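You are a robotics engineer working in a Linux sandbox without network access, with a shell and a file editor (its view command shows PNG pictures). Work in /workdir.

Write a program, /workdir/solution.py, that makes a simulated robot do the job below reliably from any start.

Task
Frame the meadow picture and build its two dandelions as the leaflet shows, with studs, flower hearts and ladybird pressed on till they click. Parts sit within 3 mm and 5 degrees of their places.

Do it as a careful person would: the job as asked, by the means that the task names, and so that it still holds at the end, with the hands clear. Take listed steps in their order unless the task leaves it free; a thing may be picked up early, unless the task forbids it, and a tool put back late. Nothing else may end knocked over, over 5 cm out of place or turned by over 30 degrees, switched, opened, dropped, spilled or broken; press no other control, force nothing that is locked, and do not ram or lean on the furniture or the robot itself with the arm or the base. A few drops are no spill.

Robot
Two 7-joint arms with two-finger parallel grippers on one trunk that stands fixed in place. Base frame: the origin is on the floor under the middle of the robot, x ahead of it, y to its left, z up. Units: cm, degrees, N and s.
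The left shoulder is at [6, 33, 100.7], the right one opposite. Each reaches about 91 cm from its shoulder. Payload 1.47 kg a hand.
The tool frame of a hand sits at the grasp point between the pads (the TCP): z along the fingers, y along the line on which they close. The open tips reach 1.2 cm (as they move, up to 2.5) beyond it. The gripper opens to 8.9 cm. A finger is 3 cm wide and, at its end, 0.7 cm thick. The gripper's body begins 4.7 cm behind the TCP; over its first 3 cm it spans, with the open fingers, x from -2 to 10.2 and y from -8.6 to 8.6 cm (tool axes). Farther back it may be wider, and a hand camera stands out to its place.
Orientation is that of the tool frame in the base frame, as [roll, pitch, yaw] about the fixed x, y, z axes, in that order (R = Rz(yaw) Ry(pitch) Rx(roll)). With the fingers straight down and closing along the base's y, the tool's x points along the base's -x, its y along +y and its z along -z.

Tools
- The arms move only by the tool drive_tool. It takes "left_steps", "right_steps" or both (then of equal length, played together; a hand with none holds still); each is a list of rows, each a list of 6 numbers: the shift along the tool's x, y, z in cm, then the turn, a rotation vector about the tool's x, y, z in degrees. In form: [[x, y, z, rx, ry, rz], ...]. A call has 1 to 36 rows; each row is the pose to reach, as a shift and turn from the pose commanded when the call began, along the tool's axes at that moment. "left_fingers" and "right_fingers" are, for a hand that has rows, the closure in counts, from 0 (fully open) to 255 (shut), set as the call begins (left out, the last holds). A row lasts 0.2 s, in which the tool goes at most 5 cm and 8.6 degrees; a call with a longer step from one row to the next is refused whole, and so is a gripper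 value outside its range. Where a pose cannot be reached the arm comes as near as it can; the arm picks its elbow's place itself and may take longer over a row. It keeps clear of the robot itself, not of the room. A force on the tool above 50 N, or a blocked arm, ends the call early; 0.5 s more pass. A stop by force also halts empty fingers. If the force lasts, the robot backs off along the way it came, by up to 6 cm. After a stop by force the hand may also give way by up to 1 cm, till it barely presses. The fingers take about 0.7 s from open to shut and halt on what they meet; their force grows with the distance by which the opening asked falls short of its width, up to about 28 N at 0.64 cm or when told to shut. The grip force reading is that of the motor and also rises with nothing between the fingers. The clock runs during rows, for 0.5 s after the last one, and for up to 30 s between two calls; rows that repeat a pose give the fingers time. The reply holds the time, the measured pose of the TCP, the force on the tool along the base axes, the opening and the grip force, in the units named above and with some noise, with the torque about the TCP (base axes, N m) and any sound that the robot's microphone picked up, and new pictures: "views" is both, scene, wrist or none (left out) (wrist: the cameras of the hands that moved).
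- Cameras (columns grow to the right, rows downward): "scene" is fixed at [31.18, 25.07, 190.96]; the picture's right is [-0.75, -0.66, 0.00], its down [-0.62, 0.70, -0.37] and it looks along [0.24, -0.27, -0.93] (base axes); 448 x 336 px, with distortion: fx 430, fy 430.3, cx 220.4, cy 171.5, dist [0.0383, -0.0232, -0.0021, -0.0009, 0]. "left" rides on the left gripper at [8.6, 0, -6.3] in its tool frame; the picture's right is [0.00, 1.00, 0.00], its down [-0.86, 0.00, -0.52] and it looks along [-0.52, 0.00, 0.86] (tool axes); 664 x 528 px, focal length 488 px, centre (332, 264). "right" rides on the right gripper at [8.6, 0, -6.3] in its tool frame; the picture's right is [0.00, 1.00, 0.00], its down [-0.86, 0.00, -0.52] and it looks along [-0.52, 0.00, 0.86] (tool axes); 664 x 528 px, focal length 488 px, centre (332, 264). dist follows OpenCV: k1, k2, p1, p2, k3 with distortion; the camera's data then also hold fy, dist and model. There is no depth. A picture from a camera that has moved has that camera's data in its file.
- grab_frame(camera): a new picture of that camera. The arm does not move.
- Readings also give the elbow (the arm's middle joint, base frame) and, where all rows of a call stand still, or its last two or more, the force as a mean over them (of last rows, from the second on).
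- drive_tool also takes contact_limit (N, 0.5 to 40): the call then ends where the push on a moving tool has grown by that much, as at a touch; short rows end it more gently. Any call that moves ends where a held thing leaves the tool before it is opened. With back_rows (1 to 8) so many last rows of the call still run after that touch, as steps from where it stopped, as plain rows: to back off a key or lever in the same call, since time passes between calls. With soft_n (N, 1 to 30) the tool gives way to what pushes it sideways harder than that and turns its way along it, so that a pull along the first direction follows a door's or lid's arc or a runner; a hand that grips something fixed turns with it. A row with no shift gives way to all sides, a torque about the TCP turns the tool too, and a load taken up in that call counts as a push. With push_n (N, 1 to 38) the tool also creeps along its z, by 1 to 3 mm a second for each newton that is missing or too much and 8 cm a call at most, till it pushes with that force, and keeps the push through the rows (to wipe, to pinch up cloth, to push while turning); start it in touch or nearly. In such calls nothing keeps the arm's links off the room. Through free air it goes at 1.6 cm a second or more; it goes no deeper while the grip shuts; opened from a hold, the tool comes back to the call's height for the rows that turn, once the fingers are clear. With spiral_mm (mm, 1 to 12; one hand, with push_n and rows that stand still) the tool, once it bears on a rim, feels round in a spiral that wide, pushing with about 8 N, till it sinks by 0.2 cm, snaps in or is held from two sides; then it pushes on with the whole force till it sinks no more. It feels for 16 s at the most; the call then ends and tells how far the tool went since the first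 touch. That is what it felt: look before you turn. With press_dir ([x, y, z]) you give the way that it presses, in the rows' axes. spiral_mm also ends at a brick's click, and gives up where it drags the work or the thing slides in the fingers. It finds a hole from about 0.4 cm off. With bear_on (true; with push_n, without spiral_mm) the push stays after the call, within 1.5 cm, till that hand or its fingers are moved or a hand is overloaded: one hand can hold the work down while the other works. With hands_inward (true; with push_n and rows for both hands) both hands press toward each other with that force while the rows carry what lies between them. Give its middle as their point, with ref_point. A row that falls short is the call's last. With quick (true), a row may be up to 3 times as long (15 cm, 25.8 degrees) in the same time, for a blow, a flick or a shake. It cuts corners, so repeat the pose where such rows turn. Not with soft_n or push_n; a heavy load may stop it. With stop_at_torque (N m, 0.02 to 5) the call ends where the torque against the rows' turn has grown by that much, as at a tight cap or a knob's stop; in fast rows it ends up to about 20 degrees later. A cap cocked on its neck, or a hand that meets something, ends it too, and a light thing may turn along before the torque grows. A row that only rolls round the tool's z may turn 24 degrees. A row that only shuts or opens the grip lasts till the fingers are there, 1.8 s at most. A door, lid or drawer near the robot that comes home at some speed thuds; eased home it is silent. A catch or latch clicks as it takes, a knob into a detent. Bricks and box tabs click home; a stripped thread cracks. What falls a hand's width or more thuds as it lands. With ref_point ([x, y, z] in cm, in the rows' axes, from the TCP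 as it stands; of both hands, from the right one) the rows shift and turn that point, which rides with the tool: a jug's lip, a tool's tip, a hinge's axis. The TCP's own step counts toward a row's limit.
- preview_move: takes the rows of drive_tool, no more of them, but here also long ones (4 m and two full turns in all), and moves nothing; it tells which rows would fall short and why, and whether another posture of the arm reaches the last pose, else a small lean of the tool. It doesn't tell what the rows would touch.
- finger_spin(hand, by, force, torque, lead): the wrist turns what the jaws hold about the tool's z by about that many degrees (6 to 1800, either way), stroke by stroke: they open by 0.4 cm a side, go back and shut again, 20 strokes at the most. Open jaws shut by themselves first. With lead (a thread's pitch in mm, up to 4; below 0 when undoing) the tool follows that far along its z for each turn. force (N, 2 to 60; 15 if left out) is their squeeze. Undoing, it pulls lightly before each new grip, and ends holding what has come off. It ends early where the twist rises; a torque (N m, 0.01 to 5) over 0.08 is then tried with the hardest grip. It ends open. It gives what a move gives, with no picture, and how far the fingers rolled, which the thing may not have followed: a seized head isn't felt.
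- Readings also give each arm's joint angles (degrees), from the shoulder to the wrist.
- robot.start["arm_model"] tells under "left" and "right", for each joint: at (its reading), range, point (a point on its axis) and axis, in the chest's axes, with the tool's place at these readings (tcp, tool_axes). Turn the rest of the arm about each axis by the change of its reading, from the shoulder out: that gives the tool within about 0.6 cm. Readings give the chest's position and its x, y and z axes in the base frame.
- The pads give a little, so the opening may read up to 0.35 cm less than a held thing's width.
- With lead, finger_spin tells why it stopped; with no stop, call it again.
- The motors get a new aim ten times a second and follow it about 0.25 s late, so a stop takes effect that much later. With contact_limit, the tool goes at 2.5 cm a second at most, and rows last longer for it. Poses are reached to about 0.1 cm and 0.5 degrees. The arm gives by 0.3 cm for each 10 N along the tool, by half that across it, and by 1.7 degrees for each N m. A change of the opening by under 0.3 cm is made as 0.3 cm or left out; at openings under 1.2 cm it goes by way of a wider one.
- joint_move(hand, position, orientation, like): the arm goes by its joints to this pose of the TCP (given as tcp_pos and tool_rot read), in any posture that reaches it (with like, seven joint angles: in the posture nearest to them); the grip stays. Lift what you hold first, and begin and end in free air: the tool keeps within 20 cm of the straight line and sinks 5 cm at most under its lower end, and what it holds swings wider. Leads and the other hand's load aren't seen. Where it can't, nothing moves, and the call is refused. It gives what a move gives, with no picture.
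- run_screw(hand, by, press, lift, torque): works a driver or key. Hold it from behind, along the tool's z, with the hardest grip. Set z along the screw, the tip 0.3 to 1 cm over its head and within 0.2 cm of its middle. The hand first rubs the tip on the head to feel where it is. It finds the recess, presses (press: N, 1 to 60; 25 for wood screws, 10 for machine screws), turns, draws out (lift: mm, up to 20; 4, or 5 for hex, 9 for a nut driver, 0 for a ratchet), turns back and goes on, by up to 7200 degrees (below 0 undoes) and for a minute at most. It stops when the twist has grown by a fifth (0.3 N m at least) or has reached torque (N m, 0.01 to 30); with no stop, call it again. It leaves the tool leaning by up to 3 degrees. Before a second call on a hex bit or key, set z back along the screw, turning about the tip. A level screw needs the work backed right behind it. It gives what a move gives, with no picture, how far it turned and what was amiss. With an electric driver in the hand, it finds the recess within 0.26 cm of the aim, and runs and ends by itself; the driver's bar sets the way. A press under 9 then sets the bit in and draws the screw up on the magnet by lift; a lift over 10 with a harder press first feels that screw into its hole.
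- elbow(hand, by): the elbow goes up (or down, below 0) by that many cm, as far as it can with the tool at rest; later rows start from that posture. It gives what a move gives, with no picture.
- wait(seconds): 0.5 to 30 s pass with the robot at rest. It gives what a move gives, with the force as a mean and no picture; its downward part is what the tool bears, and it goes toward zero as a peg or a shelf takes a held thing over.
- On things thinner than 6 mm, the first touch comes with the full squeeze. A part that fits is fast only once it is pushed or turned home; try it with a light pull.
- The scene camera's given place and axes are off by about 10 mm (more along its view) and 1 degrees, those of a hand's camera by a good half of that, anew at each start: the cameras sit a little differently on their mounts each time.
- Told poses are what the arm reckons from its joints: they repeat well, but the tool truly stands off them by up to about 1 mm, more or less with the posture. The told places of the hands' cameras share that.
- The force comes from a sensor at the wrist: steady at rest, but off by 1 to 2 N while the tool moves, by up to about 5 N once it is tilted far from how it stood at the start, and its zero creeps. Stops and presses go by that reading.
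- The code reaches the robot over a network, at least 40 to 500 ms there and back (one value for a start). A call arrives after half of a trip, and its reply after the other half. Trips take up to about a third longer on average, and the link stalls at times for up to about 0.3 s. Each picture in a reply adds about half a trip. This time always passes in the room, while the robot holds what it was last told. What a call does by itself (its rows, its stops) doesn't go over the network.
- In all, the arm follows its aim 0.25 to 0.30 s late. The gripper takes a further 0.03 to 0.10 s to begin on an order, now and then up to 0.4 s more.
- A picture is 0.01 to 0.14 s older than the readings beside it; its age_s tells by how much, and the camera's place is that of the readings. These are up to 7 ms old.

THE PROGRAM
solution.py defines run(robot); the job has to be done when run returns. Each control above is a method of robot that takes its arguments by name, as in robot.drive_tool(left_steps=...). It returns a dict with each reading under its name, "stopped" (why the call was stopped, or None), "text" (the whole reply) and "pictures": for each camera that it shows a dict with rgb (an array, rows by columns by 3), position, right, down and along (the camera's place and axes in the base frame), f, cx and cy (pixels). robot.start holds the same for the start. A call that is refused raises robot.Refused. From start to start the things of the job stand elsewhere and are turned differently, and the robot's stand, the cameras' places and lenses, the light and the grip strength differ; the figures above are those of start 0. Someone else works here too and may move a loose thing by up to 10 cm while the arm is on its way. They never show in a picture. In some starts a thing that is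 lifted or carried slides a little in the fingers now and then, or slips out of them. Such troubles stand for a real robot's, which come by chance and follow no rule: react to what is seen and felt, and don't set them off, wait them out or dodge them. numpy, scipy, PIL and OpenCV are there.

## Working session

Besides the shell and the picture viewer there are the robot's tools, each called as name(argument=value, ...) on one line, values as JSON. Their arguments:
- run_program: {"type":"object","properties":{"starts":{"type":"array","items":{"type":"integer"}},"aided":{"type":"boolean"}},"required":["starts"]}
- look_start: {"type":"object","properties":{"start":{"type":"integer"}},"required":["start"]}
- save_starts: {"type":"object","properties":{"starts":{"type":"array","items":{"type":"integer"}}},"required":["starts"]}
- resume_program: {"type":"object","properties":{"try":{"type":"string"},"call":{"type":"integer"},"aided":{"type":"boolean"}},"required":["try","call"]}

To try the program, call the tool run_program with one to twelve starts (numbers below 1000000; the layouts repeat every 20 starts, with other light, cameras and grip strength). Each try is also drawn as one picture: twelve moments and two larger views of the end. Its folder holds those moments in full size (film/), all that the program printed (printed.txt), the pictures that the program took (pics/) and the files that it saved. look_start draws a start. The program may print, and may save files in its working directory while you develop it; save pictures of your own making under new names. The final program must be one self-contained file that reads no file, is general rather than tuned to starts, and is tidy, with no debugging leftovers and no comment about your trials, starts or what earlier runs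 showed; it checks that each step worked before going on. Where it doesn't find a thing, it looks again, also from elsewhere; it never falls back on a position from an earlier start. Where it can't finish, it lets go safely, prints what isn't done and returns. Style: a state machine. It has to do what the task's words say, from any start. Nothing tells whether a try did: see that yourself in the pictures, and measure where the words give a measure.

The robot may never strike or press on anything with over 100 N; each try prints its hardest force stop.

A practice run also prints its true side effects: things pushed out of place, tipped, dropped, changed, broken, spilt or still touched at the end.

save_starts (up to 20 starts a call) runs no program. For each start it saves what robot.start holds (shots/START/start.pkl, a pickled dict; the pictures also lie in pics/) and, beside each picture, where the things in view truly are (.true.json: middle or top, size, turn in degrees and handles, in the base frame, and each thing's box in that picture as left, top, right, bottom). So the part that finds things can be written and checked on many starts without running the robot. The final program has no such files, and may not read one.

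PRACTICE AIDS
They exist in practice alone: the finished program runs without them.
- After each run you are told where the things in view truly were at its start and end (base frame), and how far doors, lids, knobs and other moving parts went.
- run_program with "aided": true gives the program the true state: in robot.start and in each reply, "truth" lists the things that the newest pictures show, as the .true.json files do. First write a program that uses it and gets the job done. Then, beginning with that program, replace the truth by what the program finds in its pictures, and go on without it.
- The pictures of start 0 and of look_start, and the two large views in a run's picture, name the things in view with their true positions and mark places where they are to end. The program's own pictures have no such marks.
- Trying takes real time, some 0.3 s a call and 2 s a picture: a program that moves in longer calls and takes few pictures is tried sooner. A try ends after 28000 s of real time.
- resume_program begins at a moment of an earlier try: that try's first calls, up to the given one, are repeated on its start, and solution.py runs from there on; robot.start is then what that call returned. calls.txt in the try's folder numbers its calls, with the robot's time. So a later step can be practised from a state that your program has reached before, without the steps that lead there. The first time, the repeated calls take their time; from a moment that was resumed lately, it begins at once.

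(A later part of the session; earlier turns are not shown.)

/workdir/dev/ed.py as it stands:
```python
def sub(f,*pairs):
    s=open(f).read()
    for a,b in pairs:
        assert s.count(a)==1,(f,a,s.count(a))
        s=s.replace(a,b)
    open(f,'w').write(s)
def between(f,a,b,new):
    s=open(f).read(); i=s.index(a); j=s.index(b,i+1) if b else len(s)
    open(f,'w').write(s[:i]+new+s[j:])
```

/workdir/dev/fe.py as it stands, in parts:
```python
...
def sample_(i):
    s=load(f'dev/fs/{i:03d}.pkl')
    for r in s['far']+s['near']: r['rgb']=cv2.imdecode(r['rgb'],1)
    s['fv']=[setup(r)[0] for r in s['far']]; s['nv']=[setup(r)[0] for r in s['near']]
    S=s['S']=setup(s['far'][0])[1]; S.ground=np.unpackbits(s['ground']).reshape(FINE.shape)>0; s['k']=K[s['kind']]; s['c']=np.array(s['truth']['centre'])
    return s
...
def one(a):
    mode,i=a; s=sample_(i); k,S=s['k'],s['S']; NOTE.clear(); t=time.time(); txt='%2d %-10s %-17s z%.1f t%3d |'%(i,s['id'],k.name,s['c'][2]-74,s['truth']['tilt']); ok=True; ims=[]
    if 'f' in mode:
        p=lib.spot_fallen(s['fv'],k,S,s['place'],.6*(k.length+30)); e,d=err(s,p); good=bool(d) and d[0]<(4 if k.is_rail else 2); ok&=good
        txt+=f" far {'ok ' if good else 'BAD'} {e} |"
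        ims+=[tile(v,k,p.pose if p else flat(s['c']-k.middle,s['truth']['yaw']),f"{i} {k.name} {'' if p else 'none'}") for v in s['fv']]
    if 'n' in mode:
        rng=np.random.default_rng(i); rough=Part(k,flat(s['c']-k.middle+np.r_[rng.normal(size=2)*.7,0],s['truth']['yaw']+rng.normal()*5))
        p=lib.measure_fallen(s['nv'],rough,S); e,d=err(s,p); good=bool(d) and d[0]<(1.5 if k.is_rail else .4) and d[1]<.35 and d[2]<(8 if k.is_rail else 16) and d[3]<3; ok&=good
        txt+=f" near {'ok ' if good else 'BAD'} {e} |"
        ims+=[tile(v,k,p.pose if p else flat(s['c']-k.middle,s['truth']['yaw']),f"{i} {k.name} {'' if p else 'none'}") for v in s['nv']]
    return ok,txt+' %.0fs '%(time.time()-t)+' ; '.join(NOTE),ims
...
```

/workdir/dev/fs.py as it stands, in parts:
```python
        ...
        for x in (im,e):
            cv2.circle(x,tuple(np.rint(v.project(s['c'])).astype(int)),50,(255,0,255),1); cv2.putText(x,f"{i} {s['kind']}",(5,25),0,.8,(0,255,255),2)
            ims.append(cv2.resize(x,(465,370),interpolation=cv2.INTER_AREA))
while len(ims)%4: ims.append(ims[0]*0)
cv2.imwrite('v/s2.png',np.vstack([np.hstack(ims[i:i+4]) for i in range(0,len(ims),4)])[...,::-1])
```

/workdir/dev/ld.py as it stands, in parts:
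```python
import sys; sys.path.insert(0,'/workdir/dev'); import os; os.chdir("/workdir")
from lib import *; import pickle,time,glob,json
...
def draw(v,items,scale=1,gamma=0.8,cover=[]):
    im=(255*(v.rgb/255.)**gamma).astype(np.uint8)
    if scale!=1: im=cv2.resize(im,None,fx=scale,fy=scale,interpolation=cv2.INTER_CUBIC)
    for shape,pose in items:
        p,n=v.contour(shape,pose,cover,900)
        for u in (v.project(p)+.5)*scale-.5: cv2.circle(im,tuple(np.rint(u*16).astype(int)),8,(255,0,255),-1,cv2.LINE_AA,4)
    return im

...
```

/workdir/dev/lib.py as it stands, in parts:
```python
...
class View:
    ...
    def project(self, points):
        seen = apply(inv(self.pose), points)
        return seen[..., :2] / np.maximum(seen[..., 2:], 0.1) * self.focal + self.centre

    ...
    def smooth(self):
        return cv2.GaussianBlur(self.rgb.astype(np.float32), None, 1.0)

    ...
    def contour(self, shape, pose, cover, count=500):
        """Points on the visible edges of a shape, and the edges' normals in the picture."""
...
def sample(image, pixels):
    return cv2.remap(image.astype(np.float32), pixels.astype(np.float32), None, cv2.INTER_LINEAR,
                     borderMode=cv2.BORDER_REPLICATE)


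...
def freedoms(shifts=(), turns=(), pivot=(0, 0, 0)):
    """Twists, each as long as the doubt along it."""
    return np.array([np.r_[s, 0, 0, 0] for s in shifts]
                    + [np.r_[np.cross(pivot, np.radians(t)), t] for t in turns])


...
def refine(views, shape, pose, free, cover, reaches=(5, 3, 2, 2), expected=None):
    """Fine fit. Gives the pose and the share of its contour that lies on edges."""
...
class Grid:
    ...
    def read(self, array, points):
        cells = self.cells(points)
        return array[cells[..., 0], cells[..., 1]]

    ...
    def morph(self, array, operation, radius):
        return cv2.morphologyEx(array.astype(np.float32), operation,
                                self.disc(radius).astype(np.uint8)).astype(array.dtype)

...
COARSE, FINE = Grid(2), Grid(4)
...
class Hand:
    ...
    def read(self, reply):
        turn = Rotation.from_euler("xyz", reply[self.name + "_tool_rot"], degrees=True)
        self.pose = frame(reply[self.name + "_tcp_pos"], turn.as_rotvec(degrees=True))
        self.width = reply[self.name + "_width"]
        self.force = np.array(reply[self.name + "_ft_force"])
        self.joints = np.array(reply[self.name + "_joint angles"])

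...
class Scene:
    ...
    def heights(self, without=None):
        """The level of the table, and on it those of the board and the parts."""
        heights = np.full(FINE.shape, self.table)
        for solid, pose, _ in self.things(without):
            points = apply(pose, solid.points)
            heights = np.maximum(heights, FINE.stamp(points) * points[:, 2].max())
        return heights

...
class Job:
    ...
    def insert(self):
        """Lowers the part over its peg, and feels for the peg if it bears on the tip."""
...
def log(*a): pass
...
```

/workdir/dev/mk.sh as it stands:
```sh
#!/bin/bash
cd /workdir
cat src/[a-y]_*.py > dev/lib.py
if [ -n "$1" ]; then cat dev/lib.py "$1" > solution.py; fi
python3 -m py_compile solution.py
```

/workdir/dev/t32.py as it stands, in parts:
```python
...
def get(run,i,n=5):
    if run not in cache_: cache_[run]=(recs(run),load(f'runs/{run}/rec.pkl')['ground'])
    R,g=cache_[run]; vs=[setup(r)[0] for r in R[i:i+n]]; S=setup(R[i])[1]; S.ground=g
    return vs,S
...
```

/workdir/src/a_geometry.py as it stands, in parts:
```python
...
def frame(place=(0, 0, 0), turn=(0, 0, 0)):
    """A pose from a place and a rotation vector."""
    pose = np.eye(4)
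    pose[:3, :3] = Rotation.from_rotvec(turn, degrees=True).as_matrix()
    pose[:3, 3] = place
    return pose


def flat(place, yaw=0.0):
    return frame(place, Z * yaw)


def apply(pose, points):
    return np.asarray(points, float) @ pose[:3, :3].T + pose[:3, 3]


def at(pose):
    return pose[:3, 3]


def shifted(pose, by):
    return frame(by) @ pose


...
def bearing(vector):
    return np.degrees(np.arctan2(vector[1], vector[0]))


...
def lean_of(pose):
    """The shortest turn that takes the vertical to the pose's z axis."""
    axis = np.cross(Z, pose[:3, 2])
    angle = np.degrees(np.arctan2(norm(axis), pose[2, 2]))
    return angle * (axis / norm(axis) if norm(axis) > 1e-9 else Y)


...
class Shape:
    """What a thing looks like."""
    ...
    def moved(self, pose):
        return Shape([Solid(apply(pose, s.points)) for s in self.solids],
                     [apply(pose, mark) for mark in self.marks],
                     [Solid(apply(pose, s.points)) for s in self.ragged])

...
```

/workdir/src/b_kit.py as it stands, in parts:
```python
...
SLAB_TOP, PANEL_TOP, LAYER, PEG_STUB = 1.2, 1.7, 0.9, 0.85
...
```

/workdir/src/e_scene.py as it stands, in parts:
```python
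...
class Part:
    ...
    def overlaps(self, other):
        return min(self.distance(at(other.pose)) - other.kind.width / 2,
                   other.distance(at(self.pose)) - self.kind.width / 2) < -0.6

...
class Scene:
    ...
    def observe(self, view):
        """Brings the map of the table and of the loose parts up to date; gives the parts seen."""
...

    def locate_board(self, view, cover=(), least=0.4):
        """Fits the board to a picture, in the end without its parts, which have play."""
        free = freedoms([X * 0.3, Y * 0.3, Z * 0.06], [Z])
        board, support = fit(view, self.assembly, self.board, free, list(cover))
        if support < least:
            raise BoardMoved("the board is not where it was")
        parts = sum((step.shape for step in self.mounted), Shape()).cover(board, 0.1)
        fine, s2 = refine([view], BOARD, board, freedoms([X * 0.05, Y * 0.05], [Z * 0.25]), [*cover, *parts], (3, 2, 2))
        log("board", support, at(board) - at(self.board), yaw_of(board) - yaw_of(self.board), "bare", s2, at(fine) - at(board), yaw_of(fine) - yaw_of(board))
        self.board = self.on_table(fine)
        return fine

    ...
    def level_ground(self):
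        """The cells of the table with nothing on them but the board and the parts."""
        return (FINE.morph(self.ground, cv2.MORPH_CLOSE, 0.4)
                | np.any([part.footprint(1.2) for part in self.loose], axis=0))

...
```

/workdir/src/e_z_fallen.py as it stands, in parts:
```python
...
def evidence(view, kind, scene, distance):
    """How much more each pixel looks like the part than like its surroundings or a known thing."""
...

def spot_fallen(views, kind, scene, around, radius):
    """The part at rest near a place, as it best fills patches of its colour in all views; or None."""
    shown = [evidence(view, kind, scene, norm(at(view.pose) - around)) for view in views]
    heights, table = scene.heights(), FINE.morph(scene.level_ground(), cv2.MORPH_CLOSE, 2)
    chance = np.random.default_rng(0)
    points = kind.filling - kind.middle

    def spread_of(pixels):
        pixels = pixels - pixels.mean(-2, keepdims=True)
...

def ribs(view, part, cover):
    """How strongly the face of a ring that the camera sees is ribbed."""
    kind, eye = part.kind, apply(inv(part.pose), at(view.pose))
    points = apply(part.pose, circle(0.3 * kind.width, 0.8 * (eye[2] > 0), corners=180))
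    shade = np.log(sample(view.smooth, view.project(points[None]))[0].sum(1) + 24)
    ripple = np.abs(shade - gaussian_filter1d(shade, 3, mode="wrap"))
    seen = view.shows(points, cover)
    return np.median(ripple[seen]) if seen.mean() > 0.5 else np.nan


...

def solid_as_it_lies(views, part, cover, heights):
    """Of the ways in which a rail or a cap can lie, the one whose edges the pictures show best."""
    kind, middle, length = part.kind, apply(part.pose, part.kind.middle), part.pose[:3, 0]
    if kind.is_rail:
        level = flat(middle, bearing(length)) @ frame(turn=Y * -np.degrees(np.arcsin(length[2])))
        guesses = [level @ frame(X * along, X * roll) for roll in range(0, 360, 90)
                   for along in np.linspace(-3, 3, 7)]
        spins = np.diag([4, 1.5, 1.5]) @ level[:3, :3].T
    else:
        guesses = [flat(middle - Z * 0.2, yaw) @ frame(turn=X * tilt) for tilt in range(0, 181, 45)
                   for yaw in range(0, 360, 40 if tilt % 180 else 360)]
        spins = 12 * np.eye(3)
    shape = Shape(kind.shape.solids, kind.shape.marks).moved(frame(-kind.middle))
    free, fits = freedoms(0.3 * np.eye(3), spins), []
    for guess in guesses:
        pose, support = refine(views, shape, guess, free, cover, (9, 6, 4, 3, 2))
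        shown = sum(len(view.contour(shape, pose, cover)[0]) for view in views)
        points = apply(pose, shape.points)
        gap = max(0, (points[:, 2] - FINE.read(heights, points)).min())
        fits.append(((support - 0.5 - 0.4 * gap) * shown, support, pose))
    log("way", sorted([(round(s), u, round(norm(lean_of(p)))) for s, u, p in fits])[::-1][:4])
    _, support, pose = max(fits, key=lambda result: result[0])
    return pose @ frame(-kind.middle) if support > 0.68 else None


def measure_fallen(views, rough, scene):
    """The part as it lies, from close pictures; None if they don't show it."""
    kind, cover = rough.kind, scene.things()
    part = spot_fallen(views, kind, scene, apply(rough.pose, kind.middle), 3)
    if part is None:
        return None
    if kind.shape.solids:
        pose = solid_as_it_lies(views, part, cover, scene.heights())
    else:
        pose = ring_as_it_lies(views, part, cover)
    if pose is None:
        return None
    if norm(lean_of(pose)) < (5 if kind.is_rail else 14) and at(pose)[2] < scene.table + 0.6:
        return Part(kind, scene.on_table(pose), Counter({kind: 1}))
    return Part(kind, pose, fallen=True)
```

```bash
cd /workdir && cat > /tmp/e1.py <<'E'
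import sys; sys.path.insert(0,'/workdir/dev')
from ed import *
f='/workdir/src/e_z_fallen.py'
between(f,'def solid_as_it_lies(','def measure_fallen','''def unrest(kind, pose, levels):
    """How far the part floats above what is under it; negative if it sinks in."""
    points = apply(pose, np.vstack([kind.shape.points, kind.filling]))
    sunk, afloat = (points[:, 2:] - FINE.read(levels, points)).min(0)
    return min(sunk, max(afloat, 0))


def solid_as_it_lies(views, part, cover, levels):
    """Of the ways in which a rail or a cap can lie, the one whose edges the pictures show best."""
    kind, middle, length = part.kind, apply(part.pose, part.kind.middle), part.pose[:3, 0]
    if kind.is_rail:
        level = flat(middle, bearing(length)) @ frame(turn=Y * -np.degrees(np.arcsin(length[2])))
        guesses = [level @ frame(X * along, X * roll) for roll in range(0, 360, 90)
                   for along in np.linspace(-3, 3, 7)]
        spins = np.diag([4, 1.5, 1.5]) @ level[:3, :3].T
    else:
        guesses = [flat(middle, yaw) @ frame(turn=X * tilt) for tilt in range(0, 181, 45)
                   for yaw in range(0, 360, 40 if tilt % 180 else 360)]
        spins = 12 * np.eye(3)
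    centred = frame(-kind.middle)
    shape = Shape(kind.shape.solids, kind.shape.marks).moved(centred)
    free, fits = freedoms(0.3 * np.eye(3), spins), []
    for guess in guesses:
        guess = shifted(guess, -Z * np.clip(unrest(kind, guess @ centred, levels), -0.6, 0.6))
        pose, support = refine(views, shape, guess, free, cover, (9, 6, 4, 3, 2))
        shown = sum(len(view.contour(shape, pose, cover)[0]) for view in views)
        misfit = abs(unrest(kind, pose @ centred, levels))
        fits.append(((support - 0.45 - misfit * (0.15 if kind.is_rail else 0.7)) * shown ** 0.5, support, pose, misfit))
    log("way", sorted([(round(s, 1), u, round(norm(lean_of(p))), m) for s, u, p, m in fits])[::-1][:4])
    _, support, pose, _ = max(fits, key=lambda result: result[0])
    return pose @ centred if support > 0.6 else None


''')
sub(f,('''        pose = solid_as_it_lies(views, part, cover, scene.heights())''','''        levels = np.dstack([FINE.morph(scene.heights(), way, 0.4) for way in (cv2.MORPH_ERODE, cv2.MORPH_DILATE)])
        pose = solid_as_it_lies(views, part, cover, levels)'''))
E
python3 /tmp/e1.py; dev/mk.sh; export OMP_NUM_THREADS=1 OPENBLAS_NUM_THREADS=1; time python3 dev/fe.py naRC | cut -c1-230
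```

```text
 0 11:30      long rail         z3.4 t  9 | near ok   0.1 dz  0.0 tilt   8 y -0 | 7s fallen 0.26 [62.45, -4.07, 77.35] 6.4 ; way [[14.0, 0.85, 8.0, 0.11], [9.3, 0.71, 172.0, 0.06], [7.9, 0.69, 8.0, 0.15], [6.9, 0.65, 8.0, 0.09]]
 1 11:37      short rail        z1.7 t 11 | near ok   0.1 dz -0.0 tilt  10 y  0 | 7s fallen 0.39 [61.42, -23.65, 75.66] 12.08 ; way [[15.5, 0.87, 10.0, 0.04], [9.1, 0.69, 10.0, 0.0], [8.9, 0.71, 10.0, 0.12], [8.5, 0.73, 171.0, 0.2
 2 11:44      stud              z2.4 t  0 | near ok   0.1 dz -0.1 tilt   3 y  0 | 6s fallen 0.56 [68.67, -10.85, 76.44] 0.22 ; way [[4.7, 1.0, 3.0, 0.2], [0.7, 0.78, 30.0, 0.4], [0.6, 0.54, 142.0, 0.08], [0.1, 0.57, 95.0, 0.15]]
 3 11:51      brown heart       z1.9 t  0 | near ok   0.1 dz  0.0 tilt   2 y  0 | 5s fallen 0.49 [60.36, 3.64, 76.02] 2.26 ; way [[5.8, 0.95, 2.0, 0.11], [3.6, 0.63, 138.0, 0.0], [3.3, 0.61, 175.0, 0.0], [2.4, 0.58, 91.0, 0.01]]
 7 11:83      stud              z2.4 t  0 | near ok   0.0 dz -0.1 tilt   1 y  0 | 6s fallen 0.53 [64.23, -7.83, 76.46] 1.21 ; way [[5.6, 1.0, 1.0, 0.17], [-0.1, 0.53, 141.0, 0.13], [-0.6, 0.76, 38.0, 0.51], [-0.8, 0.54, 137.0, 0.1
 8 13:40      short rail        z0.9 t  0 | near ok   0.1 dz  0.0 tilt   0 y  0 | 7s fallen 0.49 [57.33, -16.09, 74.92] 0.44 ; way [[18.1, 0.94, 1.0, 0.03], [12.2, 0.78, 0.0, 0.01], [11.6, 0.76, 1.0, 0.02], [11.1, 0.76, 179.0, 0.0
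11 13:61      stud              z3.3 t  0 | near ok   0.1 dz -0.1 tilt   1 y  0 | 6s fallen 0.6 [62.4, -4.66, 77.26] 0.61 ; way [[8.5, 0.98, 1.0, 0.05], [1.6, 0.79, 176.0, 0.37], [1.3, 0.6, 34.0, 0.11], [0.5, 0.54, 138.0, 0.09]]
14 13:82      stud              z2.4 t  0 | near ok   0.0 dz -0.1 tilt   3 y  0 | 6s fallen 0.53 [57.2, -0.15, 76.42] 0.26 ; way [[5.6, 0.98, 3.0, 0.14], [1.6, 0.61, 49.0, 0.09], [1.4, 0.63, 137.0, 0.15], [1.2, 0.57, 93.0, 0.07]]
16 14:33      short rail        z3.9 t  0 | near ok   0.0 dz  0.0 tilt   1 y  0 | 7s fallen 0.25 [53.34, -3.42, 77.95] 3.27 ; way [[18.1, 0.97, 1.0, 0.22], [12.1, 0.78, 0.0, 0.0], [11.3, 0.79, 0.0, 0.23], [11.2, 0.8, 179.0, 0.24]]
17 14:40      short rail        z4.0 t 14 | near BAD  0.3 dz  0.4 tilt  18 y  1 | 8s fallen 0.25 [61.69, -5.3, 78.37] 17.4 ; way [[8.7, 0.71, 18.0, 0.16], [7.5, 0.68, 18.0, 0.18], [7.5, 0.66, 17.0, 0.06], [7.4, 0.65, 87.0, 0.0]]
20 14:62      stud              z0.7 t  0 | near ok   0.1 dz  0.0 tilt   0 y  0 | 5s fallen 0.54 [44.28, 0.42, 74.72] 0.8 ; way [[8.6, 0.99, 2.0, 0.08], [1.9, 0.82, 176.0, 0.39], [-0.4, 0.67, 32.0, 0.35], [-0.9, 0.57, 96.0, 0.24]]
22 14:76      stud              z5.7 t 14 | near ok   0.0 dz -0.1 tilt  11 y  0 | 6s fallen 0.29 [61.46, -5.3, 79.62] 1.47 ; way [[6.1, 0.94, 11.0, 0.18], [4.7, 0.75, 38.0, 0.05], [4.1, 0.71, 140.0, 0.08], [3.2, 0.71, 46.0, 0.12]]
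23 14:83      yellow heart      z2.5 t180 | near ok   0.0 dz  0.0 tilt 179 y  0 | 6s fallen 0.52 [66.43, 7.27, 76.69] 18.91 ; way [[8.9, 0.94, 179.0, 0.09], [4.1, 0.73, 34.0, 0.07], [4.0, 0.67, 129.0, 0.04], [3.6, 0.68, 31.0, 0.05
25 15:43      short rail        z3.5 t 93 | near ok   0.1 dz  0.0 tilt  92 y  1 | 8s fallen 0.2 [60.26, 10.25, 77.3] 31.46 ; way [[15.8, 0.87, 92.0, 0.01], [11.4, 0.77, 87.0, 0.08], [10.2, 0.74, 93.0, 0.12], [10.0, 0.72, 93.0, 0.0
26 15:50      stud              z2.4 t  0 | near ok   0.0 dz -0.1 tilt   4 y  0 | 6s fallen 0.56 [53.39, 5.7, 76.43] 0.41 ; way [[4.3, 0.86, 4.0, 0.14], [2.5, 0.64, 47.0, 0.07], [2.4, 0.6, 91.0, 0.02], [2.4, 0.59, 130.0, 0.03]]
27 15:57      stud              z0.9 t 90 | near ok   0.0 dz  0.1 tilt  90 y  0 | 5s fallen 0.37 [58.0, -12.58, 75.11] 42.17 ; way [[7.1, 0.95, 90.0, 0.0], [2.8, 0.62, 92.0, 0.0], [2.3, 0.59, 89.0, 0.0], [2.3, 0.58, 175.0, 0.0]]
28 15:64      stud              z0.7 t180 | near ok   0.1 dz  0.1 tilt 172 y  0 | 6s fallen 0.3 [55.36, -13.29, 74.81] 7.97 ; way [[3.7, 0.67, 172.0, 0.04], [2.3, 0.66, 50.0, 0.1], [2.0, 0.63, 48.0, 0.09], [1.8, 0.55, 137.0, 0.01]
32 15:92      stud              z2.4 t  0 | near ok   0.0 dz -0.1 tilt   3 y  0 | 6s fallen 0.59 [53.5, 0.75, 76.42] 0.32 ; way [[4.7, 0.91, 3.0, 0.15], [2.8, 0.59, 127.0, 0.0], [2.5, 0.65, 42.0, 0.08], [2.3, 0.64, 90.0, 0.08]]
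36 18:89      yellow heart      z0.7 t  0 | near ok   0.1 dz  0.1 tilt   0 y  0 | 5s fallen 0.61 [69.85, 17.9, 74.82] 1.13 ; way [[9.1, 1.0, 1.0, 0.07], [5.0, 0.94, 177.0, 0.36], [1.6, 0.62, 132.0, 0.12], [1.4, 0.57, 139.0, 0.08]]
39 18:111     brown heart       z3.7 t  0 | near ok   0.1 dz  0.1 tilt   1 y  0 | 6s fallen 0.08 [63.18, -5.68, 77.83] 1.73 ; way [[7.4, 0.97, 1.0, 0.07], [3.6, 0.63, 128.0, 0.01], [3.4, 0.62, 132.0, 0.0], [3.2, 0.65, 92.0, 0.04]]
40 7:28       long rail         z0.9 t  0 | near ok   0.1 dz -0.0 tilt   0 y  1 | 7s fallen 0.5 [46.94, -0.33, 74.9] 0.54 ; way [[18.5, 0.96, 0.0, 0.05], [15.1, 0.86, 180.0, 0.05], [13.1, 0.81, 0.0, 0.04], [13.1, 0.81, 0.0, 0.04]]
41 7:35       short rail        z2.4 t 10 | near ok   0.1 dz  0.0 tilt  10 y  0 | 6s fallen 0.42 [66.91, -14.78, 76.31] 11.09 ; way [[17.6, 0.94, 10.0, 0.14], [16.1, 0.89, 169.0, 0.02], [11.3, 0.78, 170.0, 0.15], [11.1, 0.78, 169.
42 7:42       short rail        z1.9 t  8 | near ok   0.1 dz  0.0 tilt   8 y  0 | 7s fallen 0.29 [46.33, -16.79, 75.93] 7.7 ; way [[18.9, 0.96, 8.0, 0.01], [11.0, 0.76, 8.0, 0.12], [11.0, 0.75, 172.0, 0.0], [10.5, 0.76, 8.0, 0.19]
44 7:56       stud              z3.7 t  0 | near ok   0.0 dz -0.0 tilt   1 y  0 | 5s fallen 0.25 [53.7, -4.13, 77.73] 1.11 ; way [[4.6, 0.84, 1.0, 0.07], [3.5, 0.65, 137.0, 0.03], [2.9, 0.63, 41.0, 0.01], [2.2, 0.63, 97.0, 0.08]]
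46 7:70       stud              z0.7 t180 | near ok   0.1 dz  0.1 tilt 179 y  0 | 5s fallen 0.26 [49.46, -15.38, 74.75] 174.2 ; way [[7.1, 0.89, 179.0, 0.12], [4.0, 0.75, 48.0, 0.09], [3.1, 0.69, 52.0, 0.08], [2.7, 0.65, 52.0, 0.0
47 7:77       brown heart       z2.5 t180 | near ok   0.1 dz  0.1 tilt 179 y  0 | 6s fallen 0.36 [64.05, 5.86, 76.56] 7.83 ; way [[7.5, 0.91, 179.0, 0.14], [4.8, 0.88, 29.0, 0.23], [4.7, 0.76, 51.0, 0.07], [4.3, 0.82, 29.0, 0.18]]
48 7:84       yellow heart      z0.7 t  0 | near ok   0.1 dz  0.0 tilt   0 y  0 | 5s fallen 0.61 [48.76, 20.67, 74.73] 0.26 ; way [[9.1, 0.99, 1.0, 0.04], [4.9, 0.93, 178.0, 0.35], [3.0, 0.65, 135.0, 0.07], [1.0, 0.57, 132.0, 0.1]
49 8:38       short rail        z4.3 t 90 | near ok   0.0 dz -0.1 tilt  90 y  1 | 7s fallen 0.14 [61.99, 9.85, 77.98] 31.14 ; way [[14.7, 0.86, 90.0, 0.03], [12.7, 0.81, 90.0, 0.02], [11.9, 0.78, 90.0, 0.03], [10.9, 0.74, 90.0, 0.
53 8:74       stud              z0.7 t180 | near ok   0.0 dz  0.1 tilt 179 y  0 | 5s fallen 0.37 [47.26, -16.67, 74.69] 178.24 ; way [[7.2, 0.88, 179.0, 0.12], [3.5, 0.69, 47.0, 0.05], [3.1, 0.66, 46.0, 0.05], [2.8, 0.72, 30.0, 0.
54 8:81       brown heart       z1.9 t  0 | near ok   0.1 dz  0.0 tilt   2 y  0 | 5s fallen 0.51 [56.38, 14.23, 76.03] 1.27 ; way [[6.3, 0.95, 2.0, 0.13], [3.3, 0.66, 136.0, 0.06], [1.4, 0.56, 137.0, 0.06], [1.1, 0.51, 90.0, 0.0]]
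57 033_0:46   short rail        z0.9 t  0 | near ok   0.1 dz  0.0 tilt   0 y  0 | 6s fallen 0.53 [75.82, -31.34, 74.98] 3.06 ; way [[14.7, 0.84, 1.0, 0.01], [8.0, 0.67, 1.0, 0.01], [7.5, 0.65, 1.0, 0.02], [6.3, 0.63, 178.0, 0.01]]
58 033_12:27  long rail         z0.9 t  0 | near ok   0.2 dz  0.0 tilt   0 y  1 | 7s fallen 0.44 [47.01, -17.33, 74.94] 1.01 ; way [[15.9, 0.89, 1.0, 0.09], [11.8, 0.78, 179.0, 0.09], [9.5, 0.72, 1.0, 0.1], [9.3, 0.71, 1.0, 0.08]]
59 033_16:56  stud              z0.7 t  0 | near ok   0.0 dz  0.0 tilt   0 y  0 | 5s fallen 0.56 [45.1, -13.23, 74.75] 0.9 ; way [[7.5, 0.98, 1.0, 0.11], [0.8, 0.57, 138.0, 0.12], [0.3, 0.77, 177.0, 0.44], [-1.6, 0.52, 93.0, 0.23]
60 029_15:3   short rail        z1.3 t 90 | near ok   0.1 dz  0.0 tilt  90 y -0 | 6s fallen 0.32 [44.16, -23.17, 75.31] 91.7 ; way [[18.4, 0.94, 90.0, 0.0], [13.8, 0.82, 89.0, 0.02], [11.6, 0.77, 91.0, 0.02], [10.8, 0.75, 91.0, 0.
61 029_15:10  long rail         z1.3 t 90 | near ok   0.2 dz  0.0 tilt  90 y  0 | 7s fallen 0.31 [43.96, 51.01, 75.32] 87.24 ; way [[19.8, 0.98, 90.0, 0.0], [15.6, 0.87, 90.0, 0.0], [15.3, 0.86, 90.0, 0.01], [15.2, 0.85, 90.0, 0.0
62 029_15:18  brown heart       z1.0 t 90 | near ok   0.0 dz -0.0 tilt  90 y  0 | 5s fallen 0.48 [46.31, 20.69, 74.98] 19.57 ; way [[7.9, 0.91, 90.0, 0.04], [4.7, 0.74, 92.0, 0.04], [3.1, 0.66, 43.0, 0.05], [2.5, 0.62, 92.0, 0.06]
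63 029_15:25  stud              z0.7 t180 | near ok   0.0 dz  0.1 tilt 180 y  0 | 5s fallen 0.45 [66.11, -23.67, 74.78] 170.17 ; way [[6.2, 0.82, 180.0, 0.09], [3.9, 0.79, 28.0, 0.16], [2.8, 0.61, 51.0, 0.0], [2.6, 0.64, 40.0, 0.0
65 027_14:0   stud              z0.7 t180 | near ok   0.0 dz  0.1 tilt 179 y  0 | 5s fallen 0.49 [40.21, -8.88, 74.82] 167.55 ; way [[6.1, 0.82, 179.0, 0.1], [2.0, 0.65, 34.0, 0.12], [1.8, 0.68, 26.0, 0.18], [1.7, 0.65, 29.0, 0.15
70 027_14:25  yellow heart      z0.7 t180 | near ok   0.0 dz  0.2 tilt 178 y  0 | 5s fallen 0.57 [60.06, 18.95, 74.78] 177.66 ; way [[8.7, 0.93, 178.0, 0.1], [6.1, 0.79, 45.0, 0.01], [4.3, 0.7, 43.0, 0.02], [4.1, 0.74, 32.0, 0.1]]
71 034_1:43   short rail        z3.6 t  5 | near ok   0.1 dz -0.0 tilt   5 y -0 | 6s fallen 0.21 [59.0, -9.79, 77.51] 2.83 ; way [[16.9, 0.91, 5.0, 0.0], [9.5, 0.72, 5.0, 0.09], [9.1, 0.7, 5.0, 0.05], [7.2, 0.65, 175.0, 0.0]]
72 034_3:41   short rail        z0.9 t  0 | near ok   0.1 dz -0.0 tilt   0 y -0 | 6s fallen 0.49 [79.18, -32.06, 74.89] 0.34 ; way [[18.7, 0.97, 1.0, 0.09], [12.7, 0.81, 179.0, 0.08], [9.7, 0.72, 1.0, 0.09], [9.4, 0.71, 1.0, 0.09]
73 034_4:44   long rail         z0.9 t180 | near BAD None                       | 7s fallen 0.23 [68.29, -22.01, 75.91] 29.89 ; way [[-0.0, 0.5, 1.0, 0.37], [-2.1, 0.42, 93.0, 0.17], [-2.2, 0.43, 88.0, 0.24], [-2.2, 0.43, 177.0, 0
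74 034_2:146  brown heart       z0.7 t  0 | near ok   0.1 dz  0.0 tilt   0 y  0 | 5s fallen 0.57 [65.97, 23.0, 74.76] 1.16 ; way [[9.1, 1.0, 2.0, 0.05], [4.9, 0.94, 178.0, 0.35], [0.2, 0.58, 134.0, 0.18], [-0.0, 0.58, 135.0, 0.19]
75 035_9:65   stud              z0.7 t180 | near ok   0.0 dz  0.1 tilt 179 y  0 | 6s fallen 0.37 [40.49, -38.59, 74.75] 176.5 ; way [[7.2, 0.85, 179.0, 0.07], [3.9, 0.67, 50.0, 0.0], [3.7, 0.68, 50.0, 0.02], [2.6, 0.62, 52.0, 0.03
76 035_9:95   stud              z0.9 t 86 | near ok   0.1 dz  0.0 tilt  85 y  0 | 5s fallen 0.59 [40.18, -42.82, 74.91] 20.67 ; way [[9.1, 0.97, 85.0, 0.08], [6.0, 0.86, 52.0, 0.09], [5.6, 0.83, 52.0, 0.09], [4.1, 0.7, 12.0, 0.03]
43 of 45 bad: 17 73
real	2m15.562s
user	4m20.731s
sys	0m6.184s
```

```bash
cd /workdir && cat > dev/fv.py <<'E'
from fe import *
ims=[]
for i in map(int,sys.argv[1:]):
    s=sample_(i)
    for v in s['nv']:
        im=draw(v,[(Shape(p.kind.shape.solids+p.kind.shape.ragged),p.pose) for p in s['S'].loose]); cv2.putText(im,f"{i} {s['kind']}",(5,25),0,.8,(0,255,255),2)
        ims.append(im)
while len(ims)%3: ims.append(ims[0]*0)
cv2.imwrite('v/s2.png',np.vstack([np.hstack(ims[i:i+3]) for i in range(0,len(ims),3)])[...,::-1])
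E
python3 dev/fv.py 73 45
```

```text
(no output)
```

View /workdir/v/s2.png

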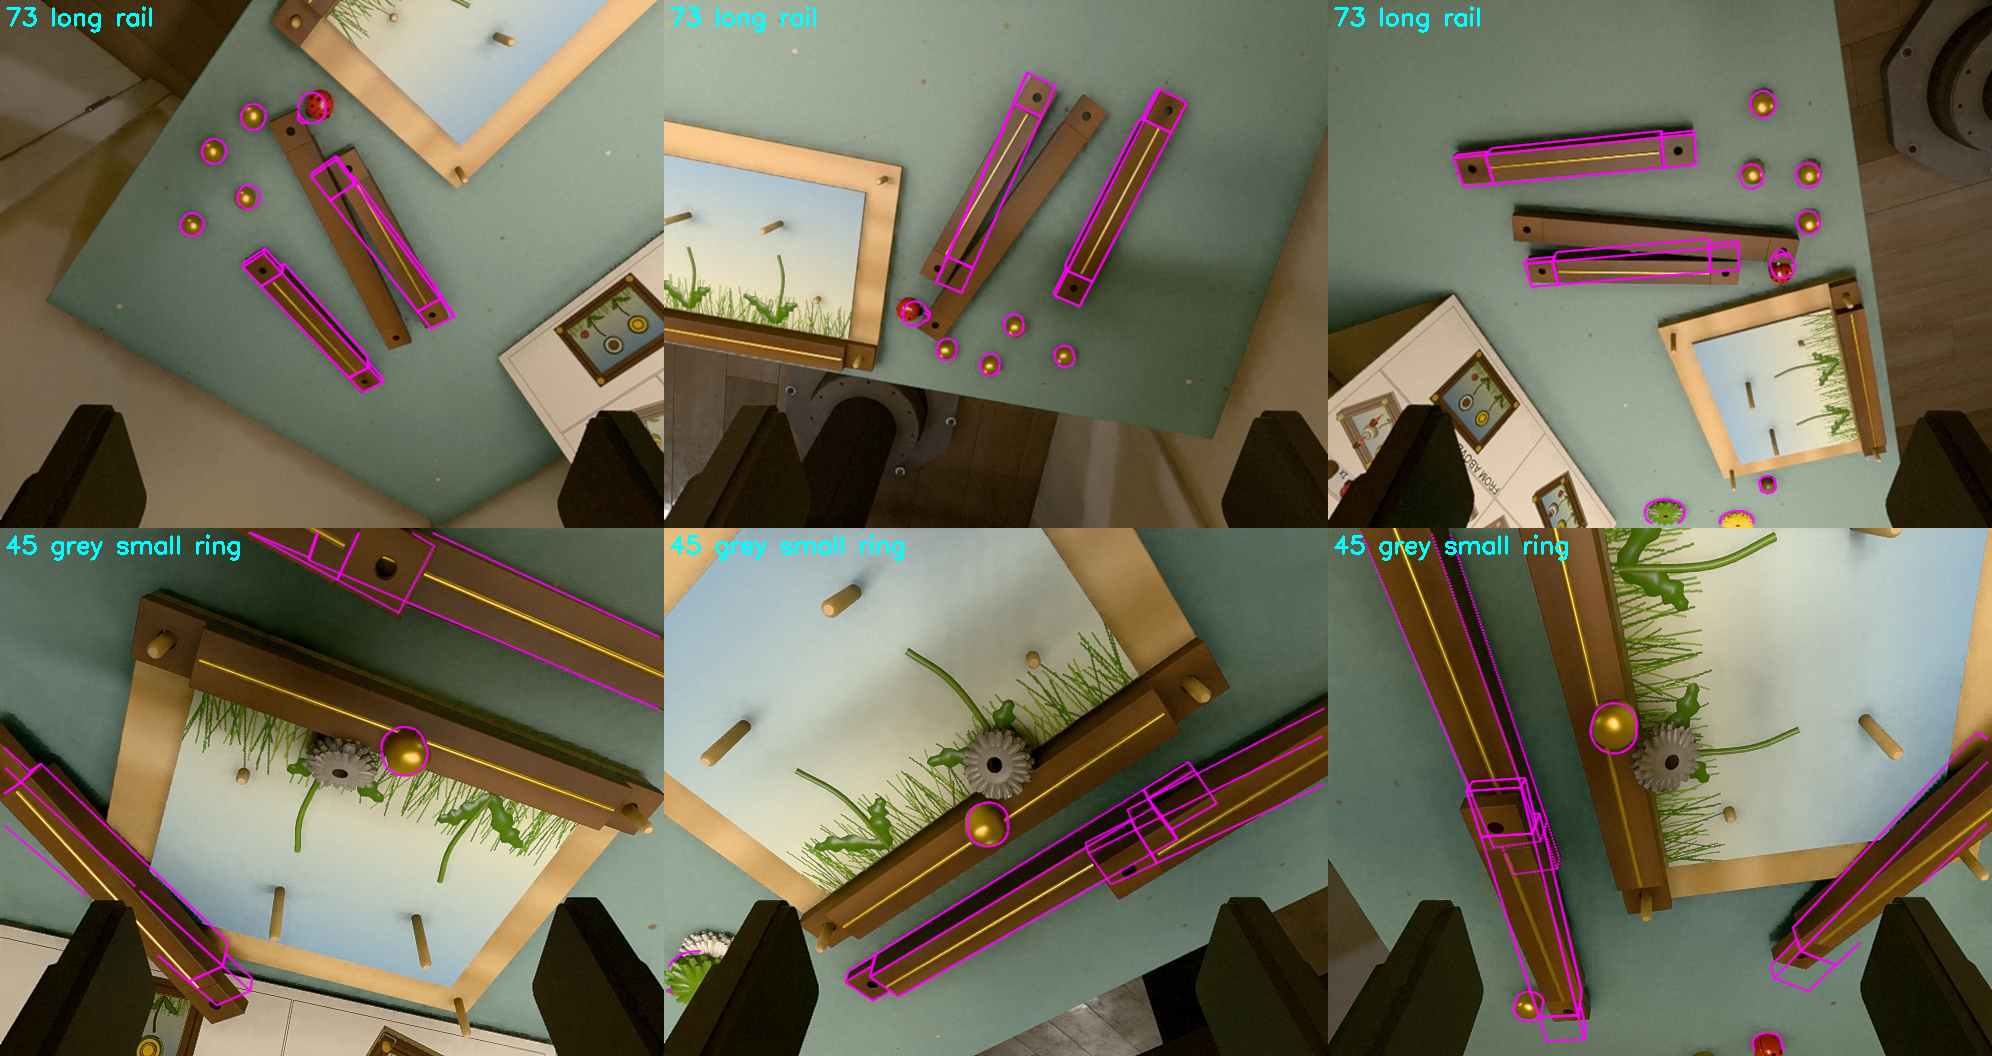

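```bash
cd /workdir && cat > /tmp/e1.py <<'E'
import sys; sys.path.insert(0,'/workdir/dev')
from ed import *
f='/workdir/src/e_z_fallen.py'
between(f,'def spot_fallen(','def ribs(','''def dark_spots(view, distance):
    """How much each pixel looks like the middle of a part's hole."""
    shade, radius = np.log(view.smooth.sum(2) + 24), 0.37 * view.focal / distance
    disc = cv2.getStructuringElement(cv2.MORPH_ELLIPSE, (2 * round(1.6 * radius) + 1,) * 2)
    return cv2.GaussianBlur(cv2.morphologyEx(shade, cv2.MORPH_BLACKHAT, disc).clip(0, 1), None, radius / 2)


def spread_of(points):
    """A measure of the area that each set of points covers."""
    points = points - points.mean(-2, keepdims=True)
    return np.sqrt(np.linalg.det(np.swapaxes(points, -1, -2) @ points))


class Sighting:
    """Judges poses of a fallen part by pictures of one place, and by what it would lie on."""

    def __init__(self, views, kind, scene, around):
        self.views, self.kind, self.heights = views, kind, scene.heights()
        self.table = FINE.morph(scene.level_ground(), cv2.MORPH_CLOSE, 2)
        distances = [norm(at(view.pose) - around) for view in views]
        self.evidence = [evidence(view, kind, scene, d) for view, d in zip(views, distances)]
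        self.holes = [dark_spots(view, d) * (not kind.shape.solids) for view, d in zip(views, distances)]

    def scores(self, middles, turns):
        points, axes = self.kind.filling - self.kind.middle, turns.apply(Z)
        filled = middles[:, None] + points @ turns.inv().as_matrix()
        most, seen = np.where(FINE.read(self.table, filled), 1, 0), []
        for view, image, holes in zip(self.views, self.evidence, self.holes):
            pixels, rays = view.project(filled), at(view.pose) - middles
            area = spread_of(pixels) * np.sum(rays ** 2, axis=1) / view.focal ** 2 / spread_of(points[:, :2])
            mouths = middles + axes * LAYER / 2 * np.sign(np.sum(axes * rays, axis=1))[:, None]
            seen.append(area * np.minimum(sample(image, pixels + 1), most).mean(1)
                        + P[8] * sample(holes, view.project(mouths[None]))[0])
        above = np.sort(filled[..., 2] - FINE.read(self.heights, filled) - 0.2)
        sunk = 2 * np.clip(-above, 0, 0.5).mean(1) + P[7] * np.clip(-above[:, 2], 0, 1)
        return np.mean(seen, axis=0) - sunk - P[0] * above[:, 0].clip(0, 3) - P[1] * above.mean(1)

    def best(self, cells):
        """The likeliest pose over these cells, by random search; None if there is no likely one."""
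        kind, chance, cells = self.kind, np.random.default_rng(0), cells & self.table
        if not cells.any():
            return None
        places = np.dstack([FINE.xy, self.heights + kind.middle[2]])
        odds = sum(sample(image, view.project(places) + 1)
                   for view, image in zip(self.views, self.evidence))[cells].clip(0) + 0.02
        middles = chance.choice(places[cells], 8000, p=odds / odds.sum())
        middles[:, 2] += chance.exponential(0.5, len(middles))
        turns = Rotation.from_rotvec(np.outer(chance.uniform(0, np.pi, len(middles)), Z))
        steps = np.array([[2, 0.6, 0.6], [0.6, 0.1, 0.1]] if kind.is_rail else [[0.5] * 3, [0.6] * 3])
        for spread, count in zip(np.geomspace(2, 0.1, 10), (200, 150, 100, 60, 40, 30, 20, 20, 20, 20)):
            best = np.resize(np.argsort(-self.scores(middles, turns))[:count], 2000)
            noise = spread * steps * chance.normal(size=(2000, 2, 3)) * chance.random((2000, 2, 3))
            noise[:count] = 0
            middles = middles[best] + turns[best].apply(noise[:, 0])
            turns = turns[best] * Rotation.from_rotvec(noise[:, 1])
        scores = self.scores(middles, turns)
        best = scores.argmax()
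        pose = frame(middles[best], turns[best].as_rotvec(degrees=True)) @ frame(-kind.middle)
        log("fallen", scores.max(), middles[best], norm(lean_of(pose)))
        return pose if scores[best] > P[2] else None


def spot_fallen(views, kind, scene, around, radius):
    pose = Sighting(views, kind, scene, around).best(norm(FINE.xy - around[:2], axis=2) < radius)
    return None if pose is None else Part(kind, pose, fallen=True)

import os
P = eval(os.environ.get("P", "(0.4, 0.05, -1, (0.1,0.15,0.35),1,0.3,0.7,0.2,0.4)"))

''')
sub('/workdir/src/e_scene.py',('''    def locate_board(''','''    def refresh(self, view):
        """Follows the known parts where they have been nudged, without taking in new ones."""
        known = self.loose
        self.observe(view)
        self.loose = [p for p in self.loose if any(p.kind is q.kind and p.overlaps(q) for q in known)]

    def locate_board('''))
sub('/workdir/dev/fe.py',("    if 'f' in mode:\n","    if 'r' in mode:\n        for v in s['fv']+s['nv']: S.refresh(v)\n    if 'f' in mode:\n"),("S.ground=np.unpackbits","[p.votes.update({p.kind:1}) for p in S.loose]; S.ground=np.unpackbits"))
E
python3 /tmp/e1.py; dev/mk.sh; export OMP_NUM_THREADS=1 OPENBLAS_NUM_THREADS=1; time python3 dev/fe.py fnaO | cut -c1-200;  python3 dev/fe.py rfn 73 72 71
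```

```text
 4 11:58      grey small ring   z1.6 t  0 | far ok   0.1 dz  0.1 tilt   3 y  0 | near ok   0.1 dz  0.1 tilt   2 y  0 | 5s fallen 0.7 [63.03, 4.26, 75.71] 2.92 ; fallen 0.71 [63.02, 4.32, 75.73] 1.57 ;
 5 11:69      white wide ring   z3.4 t  0 | far ok   0.1 dz  0.1 tilt   2 y  0 | near ok   0.1 dz  0.1 tilt   0 y  0 | 4s fallen 0.8 [58.81, -2.53, 77.51] 1.67 ; fallen 0.74 [58.82, -2.53, 77.5] 0.1 ;
 6 11:76      calyx             z4.6 t  5 | far BAD  3.9 dz  0.9 tilt  18 y  0 | near ok   0.1 dz  0.0 tilt   6 y  0 | 4s fallen 0.42 [62.46, -4.96, 79.47] 17.78 ; fallen 0.66 [65.8, -3.21, 78.64] 5.5
 9 13:47      calyx             z2.9 t 17 | far ok   0.0 dz  0.0 tilt  16 y  0 | near ok   0.0 dz  0.0 tilt  17 y  0 | 4s fallen 0.71 [55.12, 8.9, 76.94] 15.51 ; fallen 0.68 [55.12, 8.86, 76.92] 17.27
10 13:54      white wide ring   z2.1 t  0 | far ok   0.0 dz  0.1 tilt   1 y  0 | near ok   0.0 dz  0.1 tilt   1 y  0 | 3s fallen 0.63 [60.6, -4.49, 76.18] 0.52 ; fallen 0.6 [60.57, -4.47, 76.18] 0.65 
12 13:68      orange small ring z2.1 t  0 | far ok   0.1 dz  0.1 tilt   1 y  0 | near ok   0.1 dz  0.1 tilt   1 y  0 | 5s fallen 0.8 [60.38, 3.48, 76.18] 0.74 ; fallen 0.8 [60.36, 3.5, 76.18] 0.54 ; r
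13 13:75      grey small ring   z1.7 t 90 | far ok   0.1 dz -0.2 tilt 124 y  0 | near ok   0.1 dz -0.0 tilt  95 y  0 | 4s fallen 0.28 [50.59, 17.86, 75.52] 123.54 ; fallen 0.25 [50.7, 17.95, 75.68] 85
15 13:96      calyx             z3.4 t  7 | far ok   0.1 dz -0.0 tilt   6 y  0 | near ok   0.1 dz  0.0 tilt   5 y  0 | 3s fallen 0.75 [58.76, -8.17, 77.4] 6.24 ; fallen 0.67 [58.77, -8.16, 77.44] 4.55
18 14:48      calyx             z0.4 t  0 | far ok   0.0 dz  0.1 tilt   2 y  0 | near ok   0.0 dz  0.1 tilt   0 y  0 | 3s fallen 0.76 [64.7, 20.2, 74.55] 2.25 ; fallen 0.8 [64.68, 20.18, 74.48] 0.69 ;
19 14:55      white wide ring   z2.7 t 15 | far ok   0.1 dz -0.0 tilt   7 y  0 | near ok   0.1 dz -0.0 tilt  11 y  0 | 4s fallen 0.59 [56.97, -6.12, 76.66] 7.42 ; fallen 0.52 [57.03, -6.1, 76.67] 11.4
21 14:69      grey small ring   z1.0 t158 | far ok   0.1 dz  0.1 tilt   9 y  0 | near ok   0.1 dz -0.0 tilt 170 y  0 | 4s fallen 0.76 [58.43, -13.21, 75.07] 9.4 ; fallen 0.69 [58.42, -13.22, 74.98] 10
24 14:90      yellow wide ring  z2.1 t  0 | far ok   0.0 dz  0.1 tilt   2 y  0 | near ok   0.1 dz  0.1 tilt   1 y  0 | 4s fallen 0.83 [65.03, 10.04, 76.24] 2.32 ; fallen 0.86 [65.05, 10.05, 76.19] 0.9
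29 15:71      calyx             z2.1 t  0 | far ok   0.1 dz  0.1 tilt   2 y  0 | near ok   0.1 dz  0.1 tilt   2 y  0 | 3s fallen 0.76 [62.13, -6.03, 76.22] 1.65 ; fallen 0.81 [62.14, -5.94, 76.22] 1.7
30 15:78      grey small ring   z0.4 t180 | far ok   0.1 dz  0.1 tilt   4 y  0 | near ok   0.1 dz  0.1 tilt 176 y  0 | 5s fallen 0.76 [56.36, 17.29, 74.54] 3.63 ; fallen 0.76 [56.32, 17.29, 74.55] 3.7
31 15:85      orange small ring z1.9 t 10 | far ok   0.1 dz -0.0 tilt  11 y  0 | near ok   0.1 dz  0.0 tilt  10 y  0 | 4s fallen 0.8 [63.01, 13.07, 75.9] 10.6 ; fallen 0.81 [62.99, 13.07, 75.91] 9.95 
33 15:100     white wide ring   z3.1 t 24 | far ok   0.1 dz -0.1 tilt  22 y  0 | near ok   0.1 dz  0.0 tilt  19 y  0 | 4s fallen 0.76 [65.83, -0.39, 77.04] 21.83 ; fallen 0.62 [65.79, -0.36, 77.12] 18
34 18:75      yellow wide ring  z0.4 t180 | far ok   0.1 dz  0.2 tilt   2 y  0 | near ok   0.1 dz  0.2 tilt 179 y  0 | 3s fallen 0.9 [64.73, 11.19, 74.57] 1.53 ; fallen 0.89 [64.72, 11.12, 74.55] 1.08
35 18:82      white wide ring   z0.4 t  0 | far ok   0.1 dz  0.1 tilt   0 y  0 | near ok   0.1 dz  0.1 tilt   0 y  0 | 3s fallen 0.91 [49.52, 10.93, 74.53] 0.44 ; fallen 0.87 [49.46, 10.87, 74.54] 0.6
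37 18:96      grey small ring   z3.0 t  0 | far ok   0.1 dz  0.1 tilt   0 y  0 | near ok   0.2 dz  0.1 tilt   1 y  0 | 4s fallen 0.79 [59.44, 0.39, 77.13] 0.46 ; fallen 0.55 [59.46, 0.38, 77.15] 1.28 
38 18:104     orange small ring z3.0 t  0 | far ok   0.1 dz  0.1 tilt   1 y  0 | near ok   0.1 dz  0.1 tilt   1 y  0 | 4s fallen 0.84 [58.02, -3.59, 77.12] 0.67 ; fallen 0.83 [58.0, -3.59, 77.13] 0.53
43 7:49       calyx             z1.3 t  0 | far ok   0.1 dz  0.1 tilt   2 y  0 | near ok   0.1 dz  0.1 tilt   3 y  0 | 3s fallen 0.75 [54.01, 19.51, 75.43] 2.16 ; fallen 0.79 [54.03, 19.51, 75.45] 2.5
45 7:63       grey small ring   z2.8 t 28 | far ok   0.2 dz  0.1 tilt  28 y  0 | near ok   0.2 dz  0.1 tilt  25 y  0 | 5s fallen 0.6 [55.58, -6.33, 76.87] 28.41 ; fallen 0.51 [55.6, -6.29, 76.9] 25.46
50 8:45       orange small ring z2.1 t  0 | far ok   0.1 dz  0.1 tilt   1 y  0 | near ok   0.1 dz  0.1 tilt   1 y  0 | 4s fallen 0.83 [62.99, 1.77, 76.25] 0.94 ; fallen 0.83 [63.01, 1.77, 76.24] 0.77 
51 8:60       white wide ring   z6.0 t  0 | far ok   0.2 dz  0.0 tilt  11 y  0 | near ok   0.1 dz  0.0 tilt  11 y  0 | 4s fallen 0.69 [62.53, 9.85, 80.04] 11.4 ; fallen 0.68 [62.38, 9.83, 80.04] 10.86
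52 8:67       grey small ring   z3.9 t 19 | far ok   0.2 dz  0.2 tilt  25 y  0 | near ok   0.3 dz  0.2 tilt  34 y  0 | 4s fallen 0.32 [70.4, 12.05, 78.12] 24.79 ; fallen 0.29 [70.45, 12.18, 78.1] 145.
55 8:89       yellow wide ring  z0.4 t  0 | far ok   0.1 dz  0.1 tilt   1 y  0 | near ok   0.1 dz  0.1 tilt   0 y  0 | 3s fallen 0.89 [60.32, 17.39, 74.55] 0.66 ; fallen 0.9 [60.34, 17.39, 74.55] 0.68
56 8:96       calyx             z1.5 t 23 | far ok   0.2 dz -0.1 tilt  22 y  0 | near ok   0.2 dz -0.0 tilt  22 y  0 | 3s fallen 0.7 [68.2, 17.04, 75.44] 21.87 ; fallen 0.71 [68.2, 17.05, 75.46] 21.68
64 029_15:32  orange small ring z0.4 t  0 | far ok   0.1 dz  0.1 tilt   1 y  0 | near ok   0.1 dz  0.1 tilt   0 y  0 | 4s fallen 0.82 [56.46, 23.23, 74.5] 0.89 ; fallen 0.83 [56.44, 23.23, 74.5] 0.71 
66 027_14:5   yellow wide ring  z2.4 t 90 | far ok   0.2 dz -0.4 tilt  87 y  0 | near ok   0.2 dz -0.1 tilt  90 y  0 | 3s fallen 0.01 [70.35, 25.55, 76.01] 87.45 ; fallen 0.04 [70.2, 25.57, 76.31] 89.
67 027_14:10  white wide ring   z0.4 t  0 | far BAD 15.1 dz  1.6 tilt  65 y  0 | near ok   0.1 dz  0.1 tilt   0 y  0 | 3s fallen 0.26 [54.82, 48.35, 75.96] 64.74 ; fallen 0.41 [43.29, 38.56, 74.5] 1.6
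68 027_14:15  orange small ring z0.4 t  0 | far ok   0.1 dz  0.1 tilt   0 y  0 | near ok   0.0 dz  0.1 tilt   0 y  0 | 4s fallen 0.75 [73.99, 38.36, 74.48] 0.32 ; fallen 0.88 [74.0, 38.34, 74.48] 0.53
69 027_14:20  grey small ring   z0.4 t  0 | far ok   0.0 dz  0.1 tilt   1 y  0 | near ok   0.0 dz  0.1 tilt   0 y  0 | 4s fallen 0.88 [70.18, 43.84, 74.49] 1.0 ; fallen 0.89 [70.2, 43.83, 74.48] 0.79 
30 of 32 bad: 6 67
73 034_4:44   long rail         z0.9 t180 | far ok   0.2 dz  0.0 tilt   0 y -0 | near ok   0.1 dz -0.0 tilt 180 y  0 | 21s fallen 0.36 [68.37, -21.86, 74.93] 0.5 ; fallen 0.37 [68.47, -21.93, 74.88] 0.45 ; way [[18.6, 0.95, 180.0,
72 034_3:41   short rail        z0.9 t  0 | far ok   0.1 dz  0.0 tilt   3 y -0 | near ok   0.1 dz -0.0 tilt   0 y -0 | 14s fallen 0.46 [79.22, -31.97, 74.91] 2.71 ; fallen 0.49 [79.18, -32.06, 74.89] 0.49 ; way [[18.7, 0.97, 1.0, 
71 034_1:43   short rail        z3.6 t  5 | far ok   0.2 dz  0.0 tilt   9 y  0 | near ok   0.1 dz -0.0 tilt   5 y -0 | 15s fallen 0.25 [58.98, -9.79, 77.61] 9.34 ; fallen 0.21 [59.05, -9.7, 77.49] 6.66 ; way [[16.8, 0.9, 5.0, 0.0]
3 of 3 bad:
real	1m3.369s
user	2m0.773s
sys	0m3.092s
```

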